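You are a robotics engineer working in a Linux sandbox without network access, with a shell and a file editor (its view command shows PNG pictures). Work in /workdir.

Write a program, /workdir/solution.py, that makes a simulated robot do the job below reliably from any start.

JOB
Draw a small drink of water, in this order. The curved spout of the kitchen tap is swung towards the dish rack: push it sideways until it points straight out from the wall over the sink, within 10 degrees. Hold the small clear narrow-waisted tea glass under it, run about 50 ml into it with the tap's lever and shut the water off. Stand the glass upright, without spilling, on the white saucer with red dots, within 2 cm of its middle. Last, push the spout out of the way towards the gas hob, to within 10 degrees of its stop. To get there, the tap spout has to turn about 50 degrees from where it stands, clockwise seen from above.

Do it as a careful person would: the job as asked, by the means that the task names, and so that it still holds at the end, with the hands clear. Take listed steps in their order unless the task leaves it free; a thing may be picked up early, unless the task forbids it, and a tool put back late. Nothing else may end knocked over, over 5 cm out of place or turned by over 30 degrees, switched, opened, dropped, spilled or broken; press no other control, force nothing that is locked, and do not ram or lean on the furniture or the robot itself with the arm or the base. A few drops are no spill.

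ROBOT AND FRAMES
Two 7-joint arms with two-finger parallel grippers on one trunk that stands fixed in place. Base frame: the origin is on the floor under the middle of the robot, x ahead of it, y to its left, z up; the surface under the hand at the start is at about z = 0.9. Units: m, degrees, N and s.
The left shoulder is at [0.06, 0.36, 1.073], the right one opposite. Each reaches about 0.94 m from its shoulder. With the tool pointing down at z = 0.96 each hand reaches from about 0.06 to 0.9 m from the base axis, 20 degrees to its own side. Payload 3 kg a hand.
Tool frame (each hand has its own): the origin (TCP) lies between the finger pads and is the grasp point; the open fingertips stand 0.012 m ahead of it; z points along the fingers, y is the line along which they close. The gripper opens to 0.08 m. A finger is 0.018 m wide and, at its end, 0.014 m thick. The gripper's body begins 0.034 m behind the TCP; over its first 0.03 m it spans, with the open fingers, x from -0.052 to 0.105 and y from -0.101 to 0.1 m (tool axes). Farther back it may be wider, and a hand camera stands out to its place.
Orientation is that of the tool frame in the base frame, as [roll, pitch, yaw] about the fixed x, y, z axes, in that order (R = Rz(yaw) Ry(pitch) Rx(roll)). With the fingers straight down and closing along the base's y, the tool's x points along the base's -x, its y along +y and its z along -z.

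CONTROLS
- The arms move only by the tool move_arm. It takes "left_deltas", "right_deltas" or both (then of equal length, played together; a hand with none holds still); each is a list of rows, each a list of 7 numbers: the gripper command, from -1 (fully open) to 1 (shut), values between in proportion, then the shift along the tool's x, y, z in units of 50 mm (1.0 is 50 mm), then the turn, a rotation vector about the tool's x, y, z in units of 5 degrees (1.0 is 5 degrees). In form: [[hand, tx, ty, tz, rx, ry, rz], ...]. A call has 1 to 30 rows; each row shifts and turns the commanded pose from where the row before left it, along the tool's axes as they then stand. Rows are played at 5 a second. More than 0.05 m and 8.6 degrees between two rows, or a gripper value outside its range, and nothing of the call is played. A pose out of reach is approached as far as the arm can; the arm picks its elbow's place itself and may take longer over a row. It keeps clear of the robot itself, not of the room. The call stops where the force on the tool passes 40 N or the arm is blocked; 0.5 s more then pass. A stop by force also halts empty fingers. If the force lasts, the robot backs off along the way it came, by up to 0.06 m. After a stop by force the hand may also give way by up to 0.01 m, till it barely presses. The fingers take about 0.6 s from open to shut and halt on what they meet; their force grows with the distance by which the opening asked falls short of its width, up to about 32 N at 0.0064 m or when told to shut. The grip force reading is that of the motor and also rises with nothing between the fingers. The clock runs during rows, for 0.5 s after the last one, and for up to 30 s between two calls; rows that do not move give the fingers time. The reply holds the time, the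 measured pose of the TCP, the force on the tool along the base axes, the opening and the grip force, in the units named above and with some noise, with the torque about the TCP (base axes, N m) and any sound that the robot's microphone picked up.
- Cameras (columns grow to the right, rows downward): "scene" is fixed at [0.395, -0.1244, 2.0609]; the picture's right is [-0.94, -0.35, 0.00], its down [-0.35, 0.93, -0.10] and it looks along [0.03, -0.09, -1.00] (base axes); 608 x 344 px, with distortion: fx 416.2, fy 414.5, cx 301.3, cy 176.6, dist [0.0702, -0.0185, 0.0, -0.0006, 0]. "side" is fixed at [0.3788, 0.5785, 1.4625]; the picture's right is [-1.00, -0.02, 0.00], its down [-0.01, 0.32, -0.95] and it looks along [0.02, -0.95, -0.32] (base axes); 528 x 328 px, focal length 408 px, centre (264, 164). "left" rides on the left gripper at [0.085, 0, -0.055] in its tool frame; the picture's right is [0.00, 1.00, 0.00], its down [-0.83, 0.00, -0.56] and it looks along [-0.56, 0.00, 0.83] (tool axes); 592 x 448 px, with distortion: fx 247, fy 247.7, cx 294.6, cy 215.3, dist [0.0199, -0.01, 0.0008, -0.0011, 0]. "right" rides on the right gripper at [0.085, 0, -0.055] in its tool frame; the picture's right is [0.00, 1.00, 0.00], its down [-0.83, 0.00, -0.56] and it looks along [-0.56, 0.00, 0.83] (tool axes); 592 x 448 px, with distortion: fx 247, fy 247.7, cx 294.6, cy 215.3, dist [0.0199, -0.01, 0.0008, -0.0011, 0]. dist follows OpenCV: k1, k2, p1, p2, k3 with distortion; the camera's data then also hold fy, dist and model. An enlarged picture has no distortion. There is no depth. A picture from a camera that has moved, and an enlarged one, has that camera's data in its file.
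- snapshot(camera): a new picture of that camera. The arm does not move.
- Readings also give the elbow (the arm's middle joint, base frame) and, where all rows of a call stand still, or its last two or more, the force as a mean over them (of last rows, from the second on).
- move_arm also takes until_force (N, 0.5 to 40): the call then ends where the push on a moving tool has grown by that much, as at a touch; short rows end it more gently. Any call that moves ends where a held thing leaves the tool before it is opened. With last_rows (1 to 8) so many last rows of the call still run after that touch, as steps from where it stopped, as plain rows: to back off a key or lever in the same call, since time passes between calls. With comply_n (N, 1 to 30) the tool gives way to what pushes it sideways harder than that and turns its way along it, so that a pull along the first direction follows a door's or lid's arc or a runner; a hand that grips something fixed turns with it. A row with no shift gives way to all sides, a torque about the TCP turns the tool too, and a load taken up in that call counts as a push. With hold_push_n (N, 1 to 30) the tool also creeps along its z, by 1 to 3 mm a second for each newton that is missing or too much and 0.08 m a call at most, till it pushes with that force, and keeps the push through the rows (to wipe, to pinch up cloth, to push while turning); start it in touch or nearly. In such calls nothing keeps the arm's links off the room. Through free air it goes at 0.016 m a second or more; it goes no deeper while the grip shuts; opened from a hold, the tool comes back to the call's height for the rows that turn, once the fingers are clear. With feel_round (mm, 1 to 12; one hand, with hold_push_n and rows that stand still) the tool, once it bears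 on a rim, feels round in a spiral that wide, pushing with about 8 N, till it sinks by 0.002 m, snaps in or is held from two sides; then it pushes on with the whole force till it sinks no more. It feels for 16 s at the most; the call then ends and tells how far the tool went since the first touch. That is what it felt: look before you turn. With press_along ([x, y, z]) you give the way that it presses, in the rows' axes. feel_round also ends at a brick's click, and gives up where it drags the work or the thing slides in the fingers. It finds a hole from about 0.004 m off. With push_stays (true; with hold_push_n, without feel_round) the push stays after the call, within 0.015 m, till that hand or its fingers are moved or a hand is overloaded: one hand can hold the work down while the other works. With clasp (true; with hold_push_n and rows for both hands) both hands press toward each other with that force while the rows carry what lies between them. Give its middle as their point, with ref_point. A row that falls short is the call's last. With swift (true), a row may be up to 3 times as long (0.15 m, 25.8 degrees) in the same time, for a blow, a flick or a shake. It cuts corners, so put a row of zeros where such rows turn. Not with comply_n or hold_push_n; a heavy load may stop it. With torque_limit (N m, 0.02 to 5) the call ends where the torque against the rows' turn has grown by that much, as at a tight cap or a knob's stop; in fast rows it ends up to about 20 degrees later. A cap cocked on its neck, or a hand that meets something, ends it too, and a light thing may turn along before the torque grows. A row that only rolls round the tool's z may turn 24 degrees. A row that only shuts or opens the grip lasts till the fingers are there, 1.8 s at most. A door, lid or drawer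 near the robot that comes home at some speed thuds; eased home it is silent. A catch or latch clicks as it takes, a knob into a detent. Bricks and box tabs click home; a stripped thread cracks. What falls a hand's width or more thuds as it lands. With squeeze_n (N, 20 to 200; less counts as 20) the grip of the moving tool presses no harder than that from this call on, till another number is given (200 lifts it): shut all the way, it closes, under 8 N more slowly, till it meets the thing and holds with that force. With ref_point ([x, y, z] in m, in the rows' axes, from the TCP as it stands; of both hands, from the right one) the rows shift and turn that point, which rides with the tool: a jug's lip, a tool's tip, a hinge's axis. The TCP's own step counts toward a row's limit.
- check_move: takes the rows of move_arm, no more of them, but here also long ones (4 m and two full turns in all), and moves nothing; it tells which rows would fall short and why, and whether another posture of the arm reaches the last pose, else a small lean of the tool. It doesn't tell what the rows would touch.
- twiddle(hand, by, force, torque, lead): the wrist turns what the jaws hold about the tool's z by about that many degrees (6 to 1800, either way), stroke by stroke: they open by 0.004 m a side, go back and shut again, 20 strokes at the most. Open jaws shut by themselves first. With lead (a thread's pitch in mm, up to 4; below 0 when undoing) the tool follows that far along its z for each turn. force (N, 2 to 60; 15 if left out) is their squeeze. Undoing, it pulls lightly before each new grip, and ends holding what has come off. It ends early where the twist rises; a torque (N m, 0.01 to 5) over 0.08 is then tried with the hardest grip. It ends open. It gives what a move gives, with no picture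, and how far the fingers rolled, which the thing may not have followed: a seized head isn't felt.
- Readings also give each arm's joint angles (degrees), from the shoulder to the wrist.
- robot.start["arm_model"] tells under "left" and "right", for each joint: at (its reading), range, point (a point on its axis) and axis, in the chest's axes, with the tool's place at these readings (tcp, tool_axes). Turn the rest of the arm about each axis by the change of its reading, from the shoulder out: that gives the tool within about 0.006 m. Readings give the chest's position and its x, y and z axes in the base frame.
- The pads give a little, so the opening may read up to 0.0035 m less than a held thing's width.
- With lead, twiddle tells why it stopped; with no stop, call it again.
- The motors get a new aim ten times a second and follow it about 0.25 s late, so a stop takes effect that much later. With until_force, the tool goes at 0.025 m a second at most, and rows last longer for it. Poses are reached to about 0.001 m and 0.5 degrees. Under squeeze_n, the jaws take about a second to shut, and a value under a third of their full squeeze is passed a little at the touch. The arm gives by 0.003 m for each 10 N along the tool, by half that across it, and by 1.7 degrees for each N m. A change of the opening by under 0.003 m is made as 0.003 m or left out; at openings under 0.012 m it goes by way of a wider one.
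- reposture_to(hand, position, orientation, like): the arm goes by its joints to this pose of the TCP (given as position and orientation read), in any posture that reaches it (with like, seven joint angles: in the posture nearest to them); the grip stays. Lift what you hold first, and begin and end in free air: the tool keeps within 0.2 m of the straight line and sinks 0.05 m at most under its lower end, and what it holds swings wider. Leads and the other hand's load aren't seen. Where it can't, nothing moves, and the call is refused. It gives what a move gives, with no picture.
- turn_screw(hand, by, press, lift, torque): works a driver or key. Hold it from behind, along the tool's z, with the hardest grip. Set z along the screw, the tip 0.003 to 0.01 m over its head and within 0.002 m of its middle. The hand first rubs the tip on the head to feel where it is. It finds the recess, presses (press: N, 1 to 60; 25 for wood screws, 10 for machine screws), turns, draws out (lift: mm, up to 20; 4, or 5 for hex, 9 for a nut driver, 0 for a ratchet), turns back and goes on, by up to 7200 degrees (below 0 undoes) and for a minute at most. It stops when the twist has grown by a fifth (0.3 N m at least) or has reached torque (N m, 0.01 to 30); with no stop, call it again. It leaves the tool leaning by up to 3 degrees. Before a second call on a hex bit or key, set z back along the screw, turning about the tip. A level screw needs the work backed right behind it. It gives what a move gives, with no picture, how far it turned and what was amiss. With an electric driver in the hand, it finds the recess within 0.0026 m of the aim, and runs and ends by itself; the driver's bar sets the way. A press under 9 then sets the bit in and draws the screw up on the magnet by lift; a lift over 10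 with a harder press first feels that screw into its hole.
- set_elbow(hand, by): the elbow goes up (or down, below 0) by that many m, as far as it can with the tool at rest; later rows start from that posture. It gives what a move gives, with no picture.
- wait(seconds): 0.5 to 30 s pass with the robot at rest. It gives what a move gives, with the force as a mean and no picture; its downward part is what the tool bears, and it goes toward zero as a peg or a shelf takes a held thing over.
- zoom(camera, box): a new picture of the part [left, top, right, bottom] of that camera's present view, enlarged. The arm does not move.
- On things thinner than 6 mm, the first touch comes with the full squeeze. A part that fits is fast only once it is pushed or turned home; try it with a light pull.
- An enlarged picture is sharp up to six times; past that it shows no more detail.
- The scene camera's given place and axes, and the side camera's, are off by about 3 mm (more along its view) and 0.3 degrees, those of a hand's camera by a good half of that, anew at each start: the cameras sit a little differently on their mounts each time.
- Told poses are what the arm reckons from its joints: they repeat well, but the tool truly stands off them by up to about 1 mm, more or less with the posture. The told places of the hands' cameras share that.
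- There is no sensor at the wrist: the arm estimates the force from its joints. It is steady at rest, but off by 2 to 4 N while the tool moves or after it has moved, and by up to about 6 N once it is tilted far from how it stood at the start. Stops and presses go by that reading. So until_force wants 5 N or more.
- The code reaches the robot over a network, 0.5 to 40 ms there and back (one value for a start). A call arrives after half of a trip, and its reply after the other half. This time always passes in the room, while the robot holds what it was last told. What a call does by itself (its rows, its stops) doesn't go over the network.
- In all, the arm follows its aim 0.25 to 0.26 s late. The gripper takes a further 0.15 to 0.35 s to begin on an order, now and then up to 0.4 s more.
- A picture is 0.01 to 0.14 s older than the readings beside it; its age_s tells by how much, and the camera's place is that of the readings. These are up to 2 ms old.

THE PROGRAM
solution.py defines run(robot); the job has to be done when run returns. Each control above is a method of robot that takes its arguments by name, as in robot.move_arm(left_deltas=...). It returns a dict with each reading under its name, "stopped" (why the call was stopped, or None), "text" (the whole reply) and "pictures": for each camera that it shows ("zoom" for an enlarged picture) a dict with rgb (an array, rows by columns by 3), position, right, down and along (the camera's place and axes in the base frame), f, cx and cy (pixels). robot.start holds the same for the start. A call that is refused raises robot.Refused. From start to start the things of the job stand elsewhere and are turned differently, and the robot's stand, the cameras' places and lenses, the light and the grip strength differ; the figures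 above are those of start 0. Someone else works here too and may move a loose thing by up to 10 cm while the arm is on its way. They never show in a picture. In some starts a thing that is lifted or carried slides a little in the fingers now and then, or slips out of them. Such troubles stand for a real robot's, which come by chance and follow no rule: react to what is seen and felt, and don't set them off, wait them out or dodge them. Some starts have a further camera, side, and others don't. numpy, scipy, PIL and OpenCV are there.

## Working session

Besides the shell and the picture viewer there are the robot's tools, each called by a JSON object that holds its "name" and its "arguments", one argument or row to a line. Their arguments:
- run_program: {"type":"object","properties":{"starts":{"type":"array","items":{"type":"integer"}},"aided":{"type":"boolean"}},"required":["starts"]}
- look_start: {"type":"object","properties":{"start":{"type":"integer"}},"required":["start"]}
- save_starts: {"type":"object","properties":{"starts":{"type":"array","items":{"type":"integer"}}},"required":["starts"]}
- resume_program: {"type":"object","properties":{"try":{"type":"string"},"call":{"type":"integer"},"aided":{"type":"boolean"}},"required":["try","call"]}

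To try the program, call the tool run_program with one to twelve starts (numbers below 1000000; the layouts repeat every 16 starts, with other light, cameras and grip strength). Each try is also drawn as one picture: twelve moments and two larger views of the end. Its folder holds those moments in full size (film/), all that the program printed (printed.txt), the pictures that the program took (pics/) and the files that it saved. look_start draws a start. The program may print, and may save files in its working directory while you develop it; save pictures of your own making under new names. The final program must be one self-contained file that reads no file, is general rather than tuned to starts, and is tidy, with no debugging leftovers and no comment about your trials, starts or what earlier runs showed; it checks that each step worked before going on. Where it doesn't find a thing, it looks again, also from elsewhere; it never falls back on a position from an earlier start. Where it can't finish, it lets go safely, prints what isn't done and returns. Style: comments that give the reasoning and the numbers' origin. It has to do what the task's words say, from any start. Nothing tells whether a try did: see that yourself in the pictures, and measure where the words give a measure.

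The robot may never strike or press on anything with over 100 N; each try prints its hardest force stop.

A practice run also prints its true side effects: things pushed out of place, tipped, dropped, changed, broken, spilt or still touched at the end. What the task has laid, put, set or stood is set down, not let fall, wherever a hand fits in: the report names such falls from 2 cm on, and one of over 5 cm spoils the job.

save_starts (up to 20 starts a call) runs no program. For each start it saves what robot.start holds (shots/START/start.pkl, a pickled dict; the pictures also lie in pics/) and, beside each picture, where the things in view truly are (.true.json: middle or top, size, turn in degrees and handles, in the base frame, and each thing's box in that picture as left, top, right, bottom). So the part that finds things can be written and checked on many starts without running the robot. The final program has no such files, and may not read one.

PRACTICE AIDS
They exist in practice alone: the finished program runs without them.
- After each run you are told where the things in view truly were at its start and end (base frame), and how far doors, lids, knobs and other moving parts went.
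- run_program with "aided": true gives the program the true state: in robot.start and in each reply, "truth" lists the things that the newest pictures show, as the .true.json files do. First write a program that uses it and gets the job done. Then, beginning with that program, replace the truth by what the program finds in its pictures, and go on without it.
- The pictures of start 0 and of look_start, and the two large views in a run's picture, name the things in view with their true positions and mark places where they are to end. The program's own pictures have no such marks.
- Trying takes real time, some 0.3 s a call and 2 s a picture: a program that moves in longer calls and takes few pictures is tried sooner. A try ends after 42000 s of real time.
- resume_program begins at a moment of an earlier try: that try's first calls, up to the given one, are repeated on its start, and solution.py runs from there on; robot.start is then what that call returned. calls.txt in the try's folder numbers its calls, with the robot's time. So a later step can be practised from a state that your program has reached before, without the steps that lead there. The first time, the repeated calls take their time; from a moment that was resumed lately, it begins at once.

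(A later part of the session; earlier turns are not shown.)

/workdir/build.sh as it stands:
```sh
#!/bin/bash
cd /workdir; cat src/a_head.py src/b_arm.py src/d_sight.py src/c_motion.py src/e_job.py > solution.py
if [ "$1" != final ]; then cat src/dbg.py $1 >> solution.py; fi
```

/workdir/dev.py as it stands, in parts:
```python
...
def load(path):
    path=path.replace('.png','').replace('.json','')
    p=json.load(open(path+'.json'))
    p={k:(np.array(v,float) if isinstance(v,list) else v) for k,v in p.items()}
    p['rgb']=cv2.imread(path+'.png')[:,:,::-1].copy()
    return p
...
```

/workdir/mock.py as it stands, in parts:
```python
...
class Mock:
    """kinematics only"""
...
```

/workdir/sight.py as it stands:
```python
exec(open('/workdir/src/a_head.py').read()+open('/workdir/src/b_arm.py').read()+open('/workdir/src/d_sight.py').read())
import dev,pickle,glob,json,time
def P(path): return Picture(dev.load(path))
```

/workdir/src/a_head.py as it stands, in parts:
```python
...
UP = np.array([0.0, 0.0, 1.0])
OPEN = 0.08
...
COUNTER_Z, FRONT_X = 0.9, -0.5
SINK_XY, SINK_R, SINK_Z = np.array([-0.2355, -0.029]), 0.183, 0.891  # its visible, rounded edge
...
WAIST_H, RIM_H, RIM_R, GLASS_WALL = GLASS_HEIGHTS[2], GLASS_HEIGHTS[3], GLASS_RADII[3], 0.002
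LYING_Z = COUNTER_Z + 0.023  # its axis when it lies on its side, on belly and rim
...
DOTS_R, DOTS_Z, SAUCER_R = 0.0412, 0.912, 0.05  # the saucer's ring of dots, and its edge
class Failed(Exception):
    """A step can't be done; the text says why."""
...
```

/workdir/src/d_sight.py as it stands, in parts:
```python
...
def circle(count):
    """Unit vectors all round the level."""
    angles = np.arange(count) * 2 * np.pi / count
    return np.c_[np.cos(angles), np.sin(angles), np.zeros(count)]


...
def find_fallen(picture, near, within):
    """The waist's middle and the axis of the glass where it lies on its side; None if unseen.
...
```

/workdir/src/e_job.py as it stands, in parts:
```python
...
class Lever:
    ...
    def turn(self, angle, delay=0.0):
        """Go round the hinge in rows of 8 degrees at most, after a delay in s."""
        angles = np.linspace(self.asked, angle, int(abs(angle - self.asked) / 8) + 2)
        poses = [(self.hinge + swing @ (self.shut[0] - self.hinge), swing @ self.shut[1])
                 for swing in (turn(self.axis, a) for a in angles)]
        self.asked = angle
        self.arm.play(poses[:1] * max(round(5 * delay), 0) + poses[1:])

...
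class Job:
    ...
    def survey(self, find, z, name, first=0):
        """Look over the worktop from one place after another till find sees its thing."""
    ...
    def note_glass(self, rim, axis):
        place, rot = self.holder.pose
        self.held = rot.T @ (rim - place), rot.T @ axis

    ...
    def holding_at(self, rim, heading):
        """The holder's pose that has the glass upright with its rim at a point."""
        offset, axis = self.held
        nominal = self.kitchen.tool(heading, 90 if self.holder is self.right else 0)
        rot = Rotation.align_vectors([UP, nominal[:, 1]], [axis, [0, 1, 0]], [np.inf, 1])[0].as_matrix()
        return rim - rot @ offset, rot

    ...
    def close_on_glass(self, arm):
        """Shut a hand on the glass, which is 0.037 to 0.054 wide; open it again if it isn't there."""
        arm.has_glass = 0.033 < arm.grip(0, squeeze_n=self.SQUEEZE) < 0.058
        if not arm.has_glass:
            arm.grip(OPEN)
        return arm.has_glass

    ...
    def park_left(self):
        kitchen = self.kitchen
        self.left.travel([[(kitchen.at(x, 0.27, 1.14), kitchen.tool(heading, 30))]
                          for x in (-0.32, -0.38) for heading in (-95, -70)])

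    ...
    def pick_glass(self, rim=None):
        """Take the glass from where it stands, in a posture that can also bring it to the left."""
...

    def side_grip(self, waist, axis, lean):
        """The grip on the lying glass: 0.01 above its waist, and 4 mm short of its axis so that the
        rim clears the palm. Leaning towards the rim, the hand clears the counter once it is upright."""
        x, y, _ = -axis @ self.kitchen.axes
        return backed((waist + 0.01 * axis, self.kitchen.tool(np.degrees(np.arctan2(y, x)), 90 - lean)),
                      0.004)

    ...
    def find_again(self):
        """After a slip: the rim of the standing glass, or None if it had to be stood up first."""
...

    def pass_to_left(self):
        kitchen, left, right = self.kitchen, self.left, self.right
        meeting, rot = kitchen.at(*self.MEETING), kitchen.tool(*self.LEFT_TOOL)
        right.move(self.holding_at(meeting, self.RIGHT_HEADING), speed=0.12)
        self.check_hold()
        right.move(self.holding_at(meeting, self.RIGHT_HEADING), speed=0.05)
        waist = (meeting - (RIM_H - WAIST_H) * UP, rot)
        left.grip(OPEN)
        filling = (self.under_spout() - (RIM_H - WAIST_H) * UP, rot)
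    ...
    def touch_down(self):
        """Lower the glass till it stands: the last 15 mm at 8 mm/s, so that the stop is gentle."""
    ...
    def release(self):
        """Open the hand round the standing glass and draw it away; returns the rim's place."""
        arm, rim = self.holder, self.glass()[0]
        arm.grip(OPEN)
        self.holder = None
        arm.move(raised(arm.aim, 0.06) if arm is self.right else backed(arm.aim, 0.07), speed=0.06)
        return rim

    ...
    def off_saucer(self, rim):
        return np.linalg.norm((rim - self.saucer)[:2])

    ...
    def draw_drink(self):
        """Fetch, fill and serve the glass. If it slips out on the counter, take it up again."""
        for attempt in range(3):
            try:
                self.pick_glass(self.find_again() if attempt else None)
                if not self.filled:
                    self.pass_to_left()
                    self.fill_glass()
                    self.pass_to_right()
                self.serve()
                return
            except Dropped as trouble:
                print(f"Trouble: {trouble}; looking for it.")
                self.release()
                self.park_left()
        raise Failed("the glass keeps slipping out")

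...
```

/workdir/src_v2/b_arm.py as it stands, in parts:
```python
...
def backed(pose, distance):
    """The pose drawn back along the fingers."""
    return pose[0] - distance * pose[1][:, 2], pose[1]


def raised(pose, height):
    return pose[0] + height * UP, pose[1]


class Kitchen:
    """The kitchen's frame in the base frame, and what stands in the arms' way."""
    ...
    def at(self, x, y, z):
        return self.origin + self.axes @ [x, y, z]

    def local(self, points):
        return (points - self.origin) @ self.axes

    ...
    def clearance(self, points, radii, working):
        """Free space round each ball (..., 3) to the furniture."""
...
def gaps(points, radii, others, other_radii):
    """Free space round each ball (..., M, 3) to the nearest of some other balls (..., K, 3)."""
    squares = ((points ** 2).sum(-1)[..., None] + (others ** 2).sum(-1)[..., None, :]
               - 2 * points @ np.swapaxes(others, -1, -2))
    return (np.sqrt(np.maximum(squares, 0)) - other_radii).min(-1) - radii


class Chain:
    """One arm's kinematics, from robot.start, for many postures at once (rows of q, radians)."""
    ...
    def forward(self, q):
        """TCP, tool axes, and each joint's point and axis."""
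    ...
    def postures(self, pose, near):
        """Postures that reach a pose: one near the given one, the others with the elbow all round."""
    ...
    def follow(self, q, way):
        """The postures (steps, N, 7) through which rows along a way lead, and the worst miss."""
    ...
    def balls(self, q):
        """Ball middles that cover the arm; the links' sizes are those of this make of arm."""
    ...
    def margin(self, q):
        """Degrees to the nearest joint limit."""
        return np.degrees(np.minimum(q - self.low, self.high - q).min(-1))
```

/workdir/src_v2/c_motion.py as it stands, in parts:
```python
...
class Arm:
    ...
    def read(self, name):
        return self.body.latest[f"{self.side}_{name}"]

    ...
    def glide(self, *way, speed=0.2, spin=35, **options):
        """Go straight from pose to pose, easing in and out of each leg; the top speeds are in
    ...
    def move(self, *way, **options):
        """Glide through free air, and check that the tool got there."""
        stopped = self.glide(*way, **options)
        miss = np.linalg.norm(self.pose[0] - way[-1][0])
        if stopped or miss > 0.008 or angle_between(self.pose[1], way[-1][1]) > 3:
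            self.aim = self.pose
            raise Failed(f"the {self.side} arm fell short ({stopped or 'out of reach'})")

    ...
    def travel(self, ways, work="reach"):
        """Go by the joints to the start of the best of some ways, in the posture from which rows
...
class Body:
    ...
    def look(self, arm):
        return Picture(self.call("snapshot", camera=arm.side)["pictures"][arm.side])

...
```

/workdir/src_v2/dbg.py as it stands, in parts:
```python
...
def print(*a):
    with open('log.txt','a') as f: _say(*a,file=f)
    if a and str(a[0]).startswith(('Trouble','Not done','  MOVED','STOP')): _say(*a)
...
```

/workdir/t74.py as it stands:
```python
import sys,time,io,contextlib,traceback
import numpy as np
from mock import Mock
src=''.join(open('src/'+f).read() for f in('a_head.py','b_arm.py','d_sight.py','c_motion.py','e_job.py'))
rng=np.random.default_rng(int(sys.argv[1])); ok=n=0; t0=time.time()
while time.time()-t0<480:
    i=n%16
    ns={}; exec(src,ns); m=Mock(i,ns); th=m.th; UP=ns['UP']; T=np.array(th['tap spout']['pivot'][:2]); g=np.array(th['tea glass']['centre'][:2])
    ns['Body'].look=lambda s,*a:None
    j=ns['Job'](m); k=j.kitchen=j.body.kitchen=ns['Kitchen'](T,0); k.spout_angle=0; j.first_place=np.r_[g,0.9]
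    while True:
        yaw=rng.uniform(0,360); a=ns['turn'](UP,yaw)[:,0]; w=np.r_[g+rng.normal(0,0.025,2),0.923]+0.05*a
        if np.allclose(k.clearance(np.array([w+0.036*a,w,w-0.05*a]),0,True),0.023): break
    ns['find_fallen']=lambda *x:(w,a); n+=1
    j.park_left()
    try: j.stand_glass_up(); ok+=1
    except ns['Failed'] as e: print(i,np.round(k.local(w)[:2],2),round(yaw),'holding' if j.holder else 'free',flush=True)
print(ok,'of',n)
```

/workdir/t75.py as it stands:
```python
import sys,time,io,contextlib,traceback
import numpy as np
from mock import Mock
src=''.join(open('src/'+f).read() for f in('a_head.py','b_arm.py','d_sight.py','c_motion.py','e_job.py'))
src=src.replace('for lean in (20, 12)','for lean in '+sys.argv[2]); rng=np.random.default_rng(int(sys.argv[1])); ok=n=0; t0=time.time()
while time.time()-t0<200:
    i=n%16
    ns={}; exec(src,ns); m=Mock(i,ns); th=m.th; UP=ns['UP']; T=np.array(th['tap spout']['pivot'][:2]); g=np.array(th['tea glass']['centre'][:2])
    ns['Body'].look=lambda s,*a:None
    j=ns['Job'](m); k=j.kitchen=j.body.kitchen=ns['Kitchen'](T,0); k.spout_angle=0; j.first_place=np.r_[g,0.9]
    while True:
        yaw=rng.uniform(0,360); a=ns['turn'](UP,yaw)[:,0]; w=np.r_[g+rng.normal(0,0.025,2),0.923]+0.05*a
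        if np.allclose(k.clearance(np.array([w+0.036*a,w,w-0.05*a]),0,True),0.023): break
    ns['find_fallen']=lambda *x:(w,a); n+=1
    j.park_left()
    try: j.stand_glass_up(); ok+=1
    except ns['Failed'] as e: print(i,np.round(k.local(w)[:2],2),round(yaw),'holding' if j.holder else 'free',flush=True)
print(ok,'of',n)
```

{"name": "run_program", "arguments": {
  "starts": [202,203,204,6086]
}}

```text
start 202: the program ran to its end; ended at 191 s after 152 calls; force stops 0; side effects: tea glass tipped; picture: runs/043_start202/film.png
truly, at the start (base frame, m): tap spout middle [0.688, -0.223, 1.117], turned to 50.0 degrees (shut -35.0, open 50.0); tea glass middle [0.365, -0.659, 0.943], turned -133.0 degrees; tea saucer middle [0.49, -0.473, 0.908], turned -90.0 degrees; glass wall cupboard door middle [0.528, -0.371, 1.754], turned to 0.0 degrees (shut 0.0, open 92.0); serving spoon middle [0.58, -0.571, 1.005], turned 119.0 degrees
truly, at the end (base frame, m): tap spout middle [0.654, -0.153, 1.117], turned to 1.5 degrees (shut -35.0, open 50.0); tea glass middle [0.284, -0.627, 0.923], turned -154.0 degrees; tea saucer middle [0.49, -0.473, 0.908], turned -90.0 degrees; blue dish cloth middle [0.374, 0.167, 0.916], its own corners [[0.287, 0.197, 0.901], [0.335, 0.097, 0.902], [0.454, 0.079, 0.901], [0.414, 0.279, 0.924]], 51% lying open; front left hob knob middle [0.435, 0.325, 0.97], turned to 0.0 degrees (shut 0.0, open 160.0); back left hob knob middle [0.52, 0.325, 0.97], turned to 0.0 degrees (shut 0.0, open 160.0); hob spark button middle [0.355, 0.325, 0.964], slid to -0.0 (shut 0.0, open 0.003); front right hob knob middle [0.605, 0.325, 0.97], turned to 0.0 degrees (shut 0.0, open 160.0); serving spoon middle [0.58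, -0.571, 1.005], turned 119.0 degrees; silk posy in foam middle [0.74, 0.11, 1.026], turned -90.0 degrees; blue patterned glass middle [0.18, -0.87, 0.963], turned -133.0 degrees; lace pot middle [0.74, 0.108, 0.963], turned -90.0 degrees; serving spoon middle [0.602, -0.606, 1.003], turned -82.0 degrees; cutlery cup middle [0.6, -0.585, 0.967], turned -90.0 degrees; back right hob knob middle [0.69, 0.325, 0.97], turned to 0.0 degrees (shut 0.0, open 160.0); blue patterned glass middle [0.1, -0.87, 0.963], turned -40.0 degrees
truly, parts that move: tap spout turns from -35 (shut) to 50 (open) degrees: 50 at the start, 1.5 to 50 on the way, 1.5 at the end; glass wall cupboard door turns from 0 (shut) to 92 (open) degrees: 0 at the start, 0 to 0 on the way, 0 at the end; hob spark button slides from 0 (shut) to 3 (open) mm: -0 at the start, -0 to -0 on the way, -0 at the end; front left hob knob turns from 0 (shut) to 160 (open) degrees: 0 at the start, 0 to 0 on the way, 0 at the end; back left hob knob turns from 0 (shut) to 160 (open) degrees: 0 at the start, 0 to 0 on the way, 0 at the end; front right hob knob turns from 0 (shut) to 160 (open) degrees: 0 at the start, 0 to 0 on the way, 0 at the end; back right hob knob turns from 0 (shut) to 160 (open) degrees: 0 at the start, 0 to 0 on the way, 0 at the end; hob drawer slides from 0 (shut) to 379 (open) mm: 0 at the start, 0 to 0 on the way, 0 at the end
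Trouble: tipped for practice; looking for it.
Not done: fill the glass and stand it on the saucer; push the spout towards the hob. Reason: the glass can't be gripped.

start 203: the program ran to its end; ended at 214 s after 124 calls; force stops 0; side effects: tea glass tipped; picture: runs/043_start203/film.png
truly, at the start (base frame, m): tap spout middle [0.638, -0.223, 1.117], turned to 50.0 degrees (shut -35.0, open 50.0); tea glass middle [0.29, -0.704, 0.943], turned 71.0 degrees; tea saucer middle [0.376, -0.46, 0.908], turned -67.0 degrees; serving spoon middle [0.53, -0.571, 1.005], turned 119.0 degrees; glass wall cupboard door middle [0.478, -0.371, 1.754], turned to 0.0 degrees (shut 0.0, open 92.0); serving spoon middle [0.574, -0.574, 1.009], turned 34.0 degrees; serving spoon middle [0.552, -0.606, 1.003], turned -82.0 degrees
truly, at the end (base frame, m): tap spout middle [0.604, -0.15, 1.117], turned to 0.1 degrees (shut -35.0, open 50.0); tea glass middle [0.348, -0.625, 0.921], turned 111.0 degrees; tea saucer middle [0.376, -0.46, 0.908], turned -67.0 degrees; serving spoon middle [0.53, -0.571, 1.005], turned 119.0 degrees; serving spoon middle [0.552, -0.606, 1.003], turned -82.0 degrees; cutlery cup middle [0.55, -0.585, 0.967], turned -90.0 degrees; serving spoon middle [0.574, -0.574, 1.009], turned 34.0 degrees; blue dish cloth middle [0.324, 0.167, 0.916], its own corners [[0.237, 0.197, 0.901], [0.285, 0.097, 0.902], [0.404, 0.079, 0.901], [0.364, 0.279, 0.924]], 51% lying open; front left hob knob middle [0.385, 0.325, 0.97], turned to 0.0 degrees (shut 0.0, open 160.0); hob spark button middle [0.305, 0.325, 0.964], slid to -0.0 (shut 0.0, open 0.003); back left hob knob middle [0.47, 0.325, 0.97], turned to 0.0 degrees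 (shut 0.0, open 160.0); dish rack middle [0.61, -0.72, 0.963], turned -90.0 degrees; jar of pepper paste middle [0.58, -0.45, 0.95], turned -94.0 degrees; yoghurt tub middle [0.38, -0.902, 1.006], turned -90.0 degrees; yoghurt tub middle [0.38, -0.902, 0.972], turned -90.0 degrees; yoghurt tub middle [0.38, -0.902, 0.938], turned -90.0 degrees
truly, parts that move: tap spout turns from -35 (shut) to 50 (open) degrees: 50 at the start, 0.1 to 50 on the way, 0.1 at the end; glass wall cupboard door turns from 0 (shut) to 92 (open) degrees: 0 at the start, 0 to 0 on the way, 0 at the end; front left hob knob turns from 0 (shut) to 160 (open) degrees: 0 at the start, 0 to 0 on the way, 0 at the end; hob spark button slides from 0 (shut) to 3 (open) mm: -0 at the start, -0 to -0 on the way, -0 at the end; back left hob knob turns from 0 (shut) to 160 (open) degrees: 0 at the start, 0 to 0 on the way, 0 at the end; front right hob knob turns from 0 (shut) to 160 (open) degrees: 0 at the start, 0 to 0 on the way, 0 at the end; back right hob knob turns from 0 (shut) to 160 (open) degrees: 0 at the start, 0 to 0 on the way, 0 at the end; kitchen tap lever turns from 0 (shut) to 48 (open) degrees: -0 at the start, -0 to -0 on the way, -0 at the end
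Trouble: tipped for practice; looking for it.
Trouble: the glass doesn't stand any more.
Not done: fill the glass and stand it on the saucer; push the spout towards the hob. Reason: the fallen glass can't be gripped.

start 204: the program ran to its end; ended at 310 s after 208 calls; force stops 0; side effects: none; picture: runs/043_start204/film.png
truly, at the start (base frame, m): tap spout middle [0.788, -0.174, 1.117], turned to 50.0 degrees (shut -35.0, open 50.0); tea glass middle [0.538, -0.584, 0.943], turned -141.0 degrees; tea saucer middle [0.492, -0.417, 0.908], turned -150.0 degrees; serving spoon middle [0.68, -0.521, 1.005], turned 119.0 degrees; serving spoon middle [0.723, -0.524, 1.009], turned 34.0 degrees; serving spoon middle [0.701, -0.556, 1.003], turned -82.0 degrees
truly, at the end (base frame, m): tap spout middle [0.767, -0.052, 1.117], turned to -30.4 degrees (shut -35.0, open 50.0); tea glass middle [0.497, -0.42, 0.948], turned -69.0 degrees; tea saucer middle [0.492, -0.417, 0.908], turned -150.0 degrees; blue dish cloth middle [0.474, 0.217, 0.916], its own corners [[0.387, 0.247, 0.901], [0.435, 0.147, 0.902], [0.554, 0.129, 0.901], [0.514, 0.329, 0.924]], 51% lying open; back left hob knob middle [0.62, 0.375, 0.97], turned to 0.0 degrees (shut 0.0, open 160.0); front right hob knob middle [0.705, 0.375, 0.97], turned to 0.0 degrees (shut 0.0, open 160.0); silk posy in foam middle [0.84, 0.16, 1.026], turned -90.0 degrees; lace pot middle [0.84, 0.158, 0.963], turned -90.0 degrees; back right hob knob middle [0.79, 0.375, 0.97], turned to 0.0 degrees (shut 0.0, open 160.0); kitchen tap lever middle [0.794, -0.171, 0.967], turned to -0.0 degrees (shut 0.0, open 48.0); steel soup pot lid middle [0.555, 0.555, 1.089], turned -90.0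 degrees; steel soup pot middle [0.555, 0.555, 1.027], turned -90.0 degrees; soap pump middle [0.85, -0.255, 1.06], slid to -0.0 (shut 0.0, open 0.014)
truly, parts that move: tap spout turns from -35 (shut) to 50 (open) degrees: 50 at the start, -30.4 to 50 on the way, -30.4 at the end; hob spark button slides from 0 (shut) to 3 (open) mm: -0 at the start, -0 to -0 on the way, -0 at the end; front left hob knob turns from 0 (shut) to 160 (open) degrees: 0 at the start, 0 to 0 on the way, 0 at the end; back left hob knob turns from 0 (shut) to 160 (open) degrees: 0 at the start, 0 to 0 on the way, 0 at the end; front right hob knob turns from 0 (shut) to 160 (open) degrees: 0 at the start, 0 to 0 on the way, 0 at the end; back right hob knob turns from 0 (shut) to 160 (open) degrees: 0 at the start, 0 to 0 on the way, 0 at the end; hob drawer slides from 0 (shut) to 379 (open) mm: 0 at the start, 0 to 0 on the way, 0 at the end; soap pump slides from 0 (shut) to 14 (open) mm: -0 at the start, -0 to -0 on the way, -0 at the end
Trouble: tipped for practice; looking for it.
Trouble: the glass doesn't stand any more.
STOP deviates #167 [-15.   1.  15. 124.  26.  30. -61.]

start 6086: the program ran to its end; ended at 113 s after 75 calls; force stops 0; side effects: tea glass tipped; picture: runs/043_start6086/film.png
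truly, at the start (base frame, m): tap spout middle [0.688, -0.173, 1.117], turned to 50.0 degrees (shut -35.0, open 50.0); tea glass middle [0.291, -0.608, 0.943], turned 163.0 degrees; tea saucer middle [0.469, -0.362, 0.908], turned -15.0 degrees; glass wall cupboard door middle [0.528, -0.321, 1.754], turned to 0.0 degrees (shut 0.0, open 92.0); serving spoon middle [0.58, -0.521, 1.005], turned 119.0 degrees; serving spoon middle [0.624, -0.524, 1.009], turned 34.0 degrees; serving spoon middle [0.602, -0.556, 1.003], turned -82.0 degrees
truly, at the end (base frame, m): tap spout middle [0.654, -0.103, 1.117], turned to 2.1 degrees (shut -35.0, open 50.0); tea glass middle [0.314, -0.667, 0.922], turned -87.0 degrees; tea saucer middle [0.469, -0.362, 0.908], turned -15.0 degrees; blue dish cloth middle [0.374, 0.217, 0.916], its own corners [[0.287, 0.247, 0.901], [0.335, 0.147, 0.902], [0.454, 0.129, 0.901], [0.414, 0.329, 0.924]], 51% lying open; hob spark button middle [0.355, 0.375, 0.964], slid to -0.0 (shut 0.0, open 0.003); front left hob knob middle [0.435, 0.375, 0.97], turned to 0.0 degrees (shut 0.0, open 160.0); back left hob knob middle [0.52, 0.375, 0.97], turned to 0.0 degrees (shut 0.0, open 160.0); serving spoon middle [0.58, -0.521, 1.005], turned 119.0 degrees; serving spoon middle [0.602, -0.556, 1.003], turned -82.0 degrees; front right hob knob middle [0.605, 0.375, 0.97], turned to 0.0 degrees (shut 0.0, open 160.0); serving spoon middle [0.624, -0.524, 1.009], turned 34.0 degrees; cutlery cup middle [0.6, -0.535, 0.967], turned -90.0 degrees; steel soup pot lid middle [0.455, 0.555, 1.089], turned -90.0 degrees; silk posy in foam middle [0.74, 0.16, 1.026], turned -90.0 degrees; lace pot middle [0.74, 0.158, 0.963], turned -90.0 degrees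; back right hob knob middle [0.69, 0.375, 0.97], turned to 0.0 degrees (shut 0.0, open 160.0)
truly, parts that move: tap spout turns from -35 (shut) to 50 (open) degrees: 50 at the start, 2.1 to 50 on the way, 2.1 at the end; glass wall cupboard door turns from 0 (shut) to 92 (open) degrees: 0 at the start, 0 to 0 on the way, 0 at the end; hob spark button slides from 0 (shut) to 3 (open) mm: -0 at the start, -0 to -0 on the way, -0 at the end; front left hob knob turns from 0 (shut) to 160 (open) degrees: 0 at the start, 0 to 0 on the way, 0 at the end; back left hob knob turns from 0 (shut) to 160 (open) degrees: 0 at the start, 0 to 0 on the way, 0 at the end; front right hob knob turns from 0 (shut) to 160 (open) degrees: 0 at the start, 0 to 0 on the way, 0 at the end; back right hob knob turns from 0 (shut) to 160 (open) degrees: 0 at the start, 0 to 0 on the way, 0 at the end; soap pump slides from 0 (shut) to 14 (open) mm: -0 at the start, -0 to -0 on the way, -0 at the end
Trouble: tipped for practice; looking for it.
Trouble: the glass doesn't stand any more.
Not done: fill the glass and stand it on the saucer; push the spout towards the hob. Reason: the right arm finds no clear way.
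```

```bash
cd /workdir && for s in 202 203 6086; do echo "--- $s"; sed -n '/^Trouble: tipped/,$p' runs/043_start$s/log.txt | grep -E "find_|fit_rim|STOP|Trouble|==" | cut -c1-130 | head -24; done; python3 - <<'E'
import glob,cv2,numpy as np
T=[]
for s,idx in (('202',(-1,-2)),('203',(-1,-2)),('6086',(-1,))):
    L=sorted(glob.glob(f'runs/043_start{s}/pics/*_right.png'))
    for i in idx:
        im=cv2.resize(cv2.imread(L[i]),(400,303),interpolation=cv2.INTER_AREA); cv2.putText(im,s+' '+L[i][-13:-10],(3,14),0,0.5,(0,255,255)); T.append(im)
T.append(T[0]*0)
cv2.imwrite('v/ly.png',np.vstack([np.hstack(T[:3]),np.hstack(T[3:])]))
E
```

```text
--- 202
Trouble: tipped for practice; looking for it.
== release
== park_left
   find_rim None 0.00
   find_rim None 0.00
   find_rim None 0.00
   find_rim None 0.00
   find_rim [ 0.251  -0.5384  0.986 ] 0.00
== pick_glass
   fit_rim None 0.00
   find_rim None 0.00
   find_rim None 0.00
   find_rim None 0.00
   find_rim None 0.00
   find_rim [ 0.251  -0.5384  0.986 ] 0.00
   fit_rim None 0.00
   find_rim None 0.00
   find_rim None 0.00
   find_rim None 0.00
   find_rim [ 0.251  -0.5384  0.986 ] 0.00
   fit_rim None 0.00
   find_rim None 0.00
   find_rim None 0.00
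   find_rim None 0.00
--- 203
Trouble: tipped for practice; looking for it.
== release
== park_left
   find_rim None 0.00
   find_rim None 0.00
   find_rim None 0.00
   find_rim None 0.00
   find_rim None 0.00
Trouble: the glass doesn't stand any more.
   find_fallen (([ 0.3517, -0.62  ,  0.923 ]), ([0.8829, 0.4695, 0.    ])) 0.00
   find_fallen (([ 0.3547, -0.6225,  0.923 ]), ([0.8988, 0.4384, 0.    ])) 0.00
   find_fallen (([ 0.3552, -0.6205,  0.923 ]), ([0.8988, 0.4384, 0.    ])) 0.00
   find_fallen (([ 0.3542, -0.623 ,  0.923 ]), ([0.8988, 0.4384, 0.    ])) 0.00
   find_fallen None 0.00
   find_fallen None 0.00
   find_fallen (([ 0.3522, -0.619 ,  0.923 ]), ([0.9135, 0.4067, 0.    ])) 0.00
   find_fallen (([ 0.3537, -0.6225,  0.923 ]), ([0.8988, 0.4384, 0.    ])) 0.00
   find_fallen (([ 0.3547, -0.62  ,  0.923 ]), ([0.8988, 0.4384, 0.    ])) 0.00
   find_fallen (([ 0.3537, -0.6225,  0.923 ]), ([0.8829, 0.4695, 0.    ])) 0.00
--- 6086
Trouble: tipped for practice; looking for it.
== release
== park_left
   find_rim None 0.00
   find_rim None 0.00
   find_rim None 0.00
   find_rim None 0.00
   find_rim None 0.00
Trouble: the glass doesn't stand any more.
   find_fallen (([ 0.3228, -0.6646,  0.923 ]), ([0.9994, 0.0349, 0.    ])) 0.00
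```

View /workdir/v/ly.png

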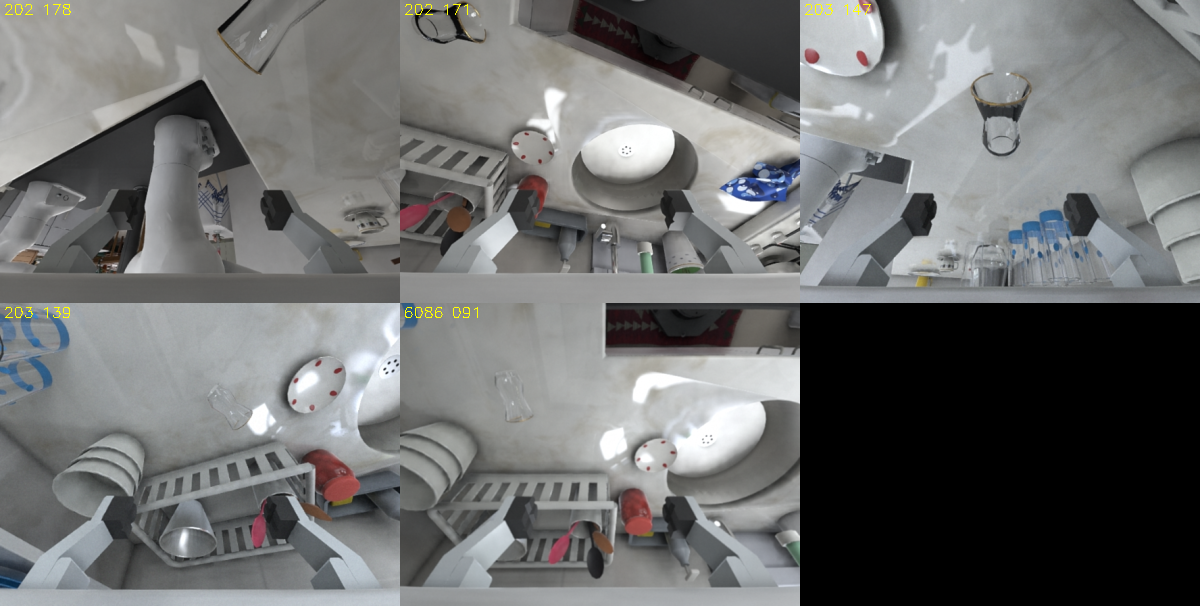

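```bash
cd /workdir && sed -n '/doesn.t stand/,$p' runs/043_start203/log.txt | grep -E "move r \[.*0\.9[0-9]*\]" | cut -c1-190 | head -7; echo; sed -n '/doesn.t stand/,$p' runs/043_start204/log.txt | grep -E "move r \[.*0\.9[0-9]*\]" | cut -c1-190 | head -6
```

```text
#72 103.9 move r [0.3604, -0.6156, 0.9823] F [-1.3, 0.7, 0.9] w 0.0801 0.1 q [-111, -55, 73, 147, 45, 66, 79]   stopped in row 11 (right hand): the force on the tool changed by as much as wa
#87 133.1 move r [0.3645, -0.6159, 0.9877] F [-0.8, -0.2, 1.5] w 0.0801 0.1 q [-113, -57, 73, 146, 46, 70, 80]   stopped in row 10 (right hand): the force on the tool changed by as much as w
#108 184.4 move r [0.3618, -0.6147, 0.9861] F [-2.6, -0.8, 0.0] w 0.0801 0.1 q [-112, -56, 73, 146, 45, 69, 82]   stopped in row 10 (right hand): the force on the tool changed by as much as 
#123 212.9 move r [0.3646, -0.6155, 0.9881] F [-1.0, 0.0, 0.7] w 0.0801 0.1 q [-112, -57, 73, 146, 46, 69, 80]   stopped in row 10 (right hand): the force on the tool changed by as much as w

#77 129.2 move r [0.4697, -0.6433, 0.9272] F [0.5, 0.3, -2.9] w 0.08 0.2 q [-44, 6, 7, 134, 15, 45, -120]    
#78 130.9 move r [0.4696, -0.6433, 0.9272] F [0.3, 0.1, -2.9] w 0.0419 25.1 q [-44, 6, 7, 134, 15, 45, -120]    
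#85 147.3 move r [0.5399, -0.5791, 0.981] F [-2.2, -2.3, 0.6] w 0.0419 24.2 q [-27, 2, 14, 147, -122, 58, -27]    
#86 151.2 move r [0.54, -0.5789, 0.9592] F [-2.1, -2.6, -0.5] w 0.0418 24.5 q [-27, 5, 14, 147, -124, 61, -25]   stopped in row 17 (right hand): the force on the tool changed by as much as w
#88 154.2 move r [0.5397, -0.5779, 0.9589] F [-2.4, -3.1, 0.3] w 0.0798 0.1 q [-26, 5, 14, 147, -123, 61, -25]    
#102 175.1 move r [0.5456, -0.5819, 0.979] F [-0.1, -0.3, -1.9] w 0.0798 0.0 q [-11, 1, -14, 135, 8, 35, -31]    
```

```bash
cd /workdir && sed -n '/doesn.t stand/,$p' runs/043_start203/log.txt | grep -E "^#(7[0-3]) " | cut -c1-330; ls runs/043_start203/film | tr '\n' ' '; python3 - <<'E'
from sight import *
st=pickle.load(open('shots/11/start.pkl','rb')); c=Chain(st,'right'); k=Kitchen([0.703,-0.15],0); k.spout_angle=0
q=np.radians([[-112,-57,73,146,46,69,80]]); b=c.balls(q)[0]; f=k.clearance(b,c.RADII,True)
tcp,tool,pts,ax=c.forward(q); print(tcp.round(3)); print(pts[0].round(3))
for i in np.argsort(f[:c.MOVING])[:5]: print(i,len(c.HAND),b[i].round(3),k.local(b[i]).round(3),c.RADII[i],f[i].round(3))
J=np.concatenate([np.cross(ax,tcp[:,None]-pts),ax],2)[0]; print('sv',np.linalg.svd(J)[1].round(3))
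g=gaps(b[None,:len(c.HAND)+5],c.RADII[:len(c.HAND)+5],b[None,-9:],c.RADII[-9:]); print('self',g.min().round(3))
E
```

```text
#70 100.4 move r [0.3609, -0.6144, 1.0273] F [-1.3, -0.5, 1.0] w 0.0801 0.1 q [-109, -57, 67, 144, 40, 72, 80]    
#72 103.9 move r [0.3604, -0.6156, 0.9823] F [-1.3, 0.7, 0.9] w 0.0801 0.1 q [-111, -55, 73, 147, 45, 66, 79]   stopped in row 11 (right hand): the force on the tool changed by as much as was asked; the commanded pose now lies on the row's line, as far along as the tool got 
#73 105.4 move r [0.362, -0.6144, 1.0272] F [-1.3, 0.1, -0.5] w 0.0801 0.1 q [-110, -57, 67, 144, 40, 73, 80]    
00_0s.png 01_11s.png 02_30s.png 03_44s.png 04_62s.png 05_74s.png 06_98s.png 07_110s.png 08_138s.png 09_163s.png 10_203s.png 11_214s.png [[ 0.365 -0.614  0.987]]
[[ 0.06  -0.36   1.073]
 [ 0.06  -0.36   1.073]
 [ 0.159 -0.114  1.245]
 [ 0.228 -0.156  1.265]
 [ 0.376 -0.511  1.186]
 [ 0.376 -0.511  1.186]
 [ 0.383 -0.605  1.085]]
18 25 [ 0.45  -0.573  1.024] [-0.253 -0.423  1.024] 0.025 0.008
28 25 [ 0.456 -0.488  1.17 ] [-0.247 -0.338  1.17 ] 0.05 0.042
19 25 [ 0.434 -0.58   1.063] [-0.269 -0.43   1.063] 0.02 0.043
17 25 [ 0.433 -0.678  1.073] [-0.27  -0.528  1.073] 0.018 0.051
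12 25 [ 0.409 -0.679  1.042] [-0.294 -0.529  1.042] 0.024 0.052
sv [1.836 1.558 1.296 0.347 0.255 0.178]
self 0.174
```

```bash
cd /workdir && python3 - <<'E'
s=open('src/e_job.py').read()
a=s.index('    def side_grip('); b=s.index('    def pass_to_left(')
s=s[:a]+'''    def side_grips(self, waist, axis):
        """Grips across the lying glass, with the camera at either end: 0.01 above the waist, and
        4 mm short of the axis so that the rim clears the palm. They lean towards the rim, so that
        the hand comes from a little above once the glass is upright."""
        x, y, _ = -axis @ self.kitchen.axes
        heading = np.degrees(np.arctan2(y, x))
        return [backed((waist + 0.01 * axis, self.kitchen.tool(heading, dip) @ turn(UP, roll)), 0.004)
                for roll in (0, 180) for dip in (70, 78)]

    def stand_glass_up(self):
        """Take the fallen glass from above, turn it upright and stand it on the counter."""
        kitchen, right, seen = self.kitchen, self.right, None
        self.saucer = self.survey(find_saucer, DOTS_Z, "the saucer")
        for attempt in range(4):
            waist, axis = seen or self.survey(find_fallen, LYING_Z, "the glass", first=attempt)
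            right.grip(OPEN)
            above, grip = right.travel([[raised(g, 0.1), g] for g in self.side_grips(waist, axis)])
            seen = find_fallen(self.body.look(right), waist, 0.05)
            if seen is None or np.linalg.norm(seen[0] - waist) > 0.005 or seen[1] @ axis < 0.99:
                continue
            if not right.glide(grip, speed=0.04, until_force=10) and self.close_on_glass(right):
                break
            right.move(above, speed=0.08)
            seen = None
        else:
            raise Failed("the fallen glass can't be gripped")
        self.holder, self.filled = right, False
        self.note_glass(waist + (RIM_H - WAIST_H) * axis, axis)
        right.move(above, speed=0.06)
        # A camera that ends up under the hand needs a spot where it can hang in the sink.
        edge = SINK_XY + (SINK_R + 0.035) * circle(12)[7:10, :2]
        spots = [self.first_place, *(kitchen.at(x, y, COUNTER_Z) for x, y in edge)]
        right.travel([[self.holding_at(spot + (RIM_H + h) * UP, heading) for h in (0.14, 0.002)]
                      for spot in spots if self.off_saucer(spot) > SAUCER_R + RIM_R
                      for heading in range(0, 360, 30)])
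        self.touch_down()
        self.release()

    def pick_again(self):
        """After a slip: if there is no rim to be gripped, the glass may lie on its side."""
        try:
            self.pick_glass()
        except Failed:
            if self.holder:
                raise
            self.stand_glass_up()
            self.pick_glass()

'''+s[b:]
old='''                self.pick_glass(self.find_again() if attempt else None)
'''
assert old in s
s=s.replace(old,'''                if attempt == 0:
                    self.pick_glass()
                else:
                    self.pick_again()
''')
open('src/e_job.py','w').write(s)
E
sed -e 's/<480/<330/' -e "s/    j.park_left()/    j.park_left(); ns['find_saucer']=lambda *x:np.r_[th['tea saucer']['centre'][:2],0.9]/" -e "s/j.stand_glass_up(); ok+=1/j.stand_glass_up(); j.kitchen.spout_angle=0; ok+=1/" t74.py > t75.py && (OMP_NUM_THREADS=1 python3 t75.py 0 > v/a.txt 2>&1 &); cd /workdir; OMP_NUM_THREADS=1 python3 t75.py 1 > v/b.txt 2>&1; sleep 15; for f in v/a.txt v/b.txt; do tail -1 $f; grep -c holding $f; done; grep -h holding v/a.txt | head -5
```

```text
103 of 168
22
99 of 173
27
4 [-0.34 -0.4 ] 309 holding
6 [-0.45 -0.46] 108 holding
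10 [-0.39 -0.55] 260 holding
14 [-0.35 -0.41] 320 holding
11 [-0.32 -0.56] 5 holding
```

```bash
cd /workdir && grep -h holding v/a.txt v/b.txt | awk '{print $1}' | sort -n | uniq -c | tr '\n' ' '; echo; cat > t76.py <<'E'
import numpy as np
from mock import Mock
src=''.join(open('src/'+f).read() for f in('a_head.py','b_arm.py','d_sight.py','c_motion.py','e_job.py'))
for i in (0,4,6,10,12):
    ns={}; exec(src,ns); m=Mock(i,ns); th=m.th; UP=ns['UP']; T=np.array(th['tap spout']['pivot'][:2])
    j=ns['Job'](m); k=j.kitchen=j.body.kitchen=ns['Kitchen'](T,0); k.spout_angle=0; j.park_left(); r=j.right
    for dip in (20,12):
        out=[]
        for a in (180,210,240,270):
            u=ns['turn'](UP,a)[:,0]; s=k.at(*(ns['SINK_XY']+(ns['SINK_R']+0.035)*u[:2]),0.96); best=(-9,)
            for dh in (-30,0,30):
                way=[(s+h*UP,k.tool(a+dh,dip)) for h in (0.14,0.002)]
                q=r.chain.postures(way[0],r.q)
                if not len(q): continue
                tr,miss=r.chain.follow(q,way); c=r.clearance(tr,'reach').min(0); mg=r.chain.margin(tr).min(0); c0=r.clearance(q)
                sc=np.where(miss<0.002,np.minimum(np.minimum(c,c0),mg/600),-1); b=sc.argmax()
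                best=max(best,(round(sc[b]*1000),dh,int(c[b]*1000),int(mg[b])))
            out.append((a,best))
        print(i,dip,out)
E
OMP_NUM_THREADS=1 python3 t76.py; echo; grep -h free v/a.txt | head -12 | tr '\n' ';'
```

```text
      1 0       5 2       7 4       3 5      10 6       2 7       4 8      10 10       3 11       2 13       2 14 
0 20 [(180, (5, 30, 4, 44)), (210, (5, 30, 4, 13)), (240, (5, 30, 4, 16)), (270, (5, 30, 4, 7))]
0 12 [(180, (-2, 30, -2, 39)), (210, (-2, 30, -2, 3)), (240, (-2, 30, -2, 4)), (270, (-2, 30, -2, 0))]
4 20 [(180, (5, 30, 4, 16)), (210, (5, 30, 4, 13)), (240, (5, 30, 4, 19)), (270, (5, 30, 4, 4))]
4 12 [(180, (-2, 30, -1, 0)), (210, (-2, 30, -2, 5)), (240, (-2, 30, -2, 10)), (270, (-2, 30, -2, 0))]
6 20 [(180, (5, 30, 4, 14)), (210, (5, 30, 4, 13)), (240, (5, 30, 4, 4)), (270, (5, 30, 4, 3))]
6 12 [(180, (-2, 30, -2, 35)), (210, (-2, 30, -2, 12)), (240, (-2, 30, -2, 3)), (270, (-2, 30, -2, 0))]
10 20 [(180, (5, 30, 4, 33)), (210, (5, 30, 4, 2)), (240, (5, 30, 4, 5)), (270, (5, 30, 4, 5))]
10 12 [(180, (-2, 30, -2, 34)), (210, (-2, 30, -2, 13)), (240, (-2, 30, -2, 4)), (270, (-2, 30, -2, 2))]
12 20 [(180, (5, 30, 4, 3)), (210, (5, 30, 4, 10)), (240, (5, 30, 4, 17)), (270, (5, 30, 4, 5))]
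12 12 [(180, (-2, 30, -2, 33)), (210, (-2, 30, -2, 11)), (240, (-2, 30, -2, 11)), (270, (-2, 30, -2, 0))]

5 [-0.33 -0.5 ] 63 free;9 [-0.25 -0.32] 248 free;0 [-0.29 -0.4 ] 86 free;2 [-0.43 -0.34] 146 free;5 [-0.3  -0.49] 38 free;6 [-0.52 -0.44] 159 free;9 [-0.22 -0.3 ] 256 free;12 [-0.29 -0.55] 320 free;0 [-0.29 -0.44] 87 free;1 [-0.49 -0.37] 45 free;9 [-0.19 -0.24] 28 free;11 [-0.37 -0.59] 311 free;
```

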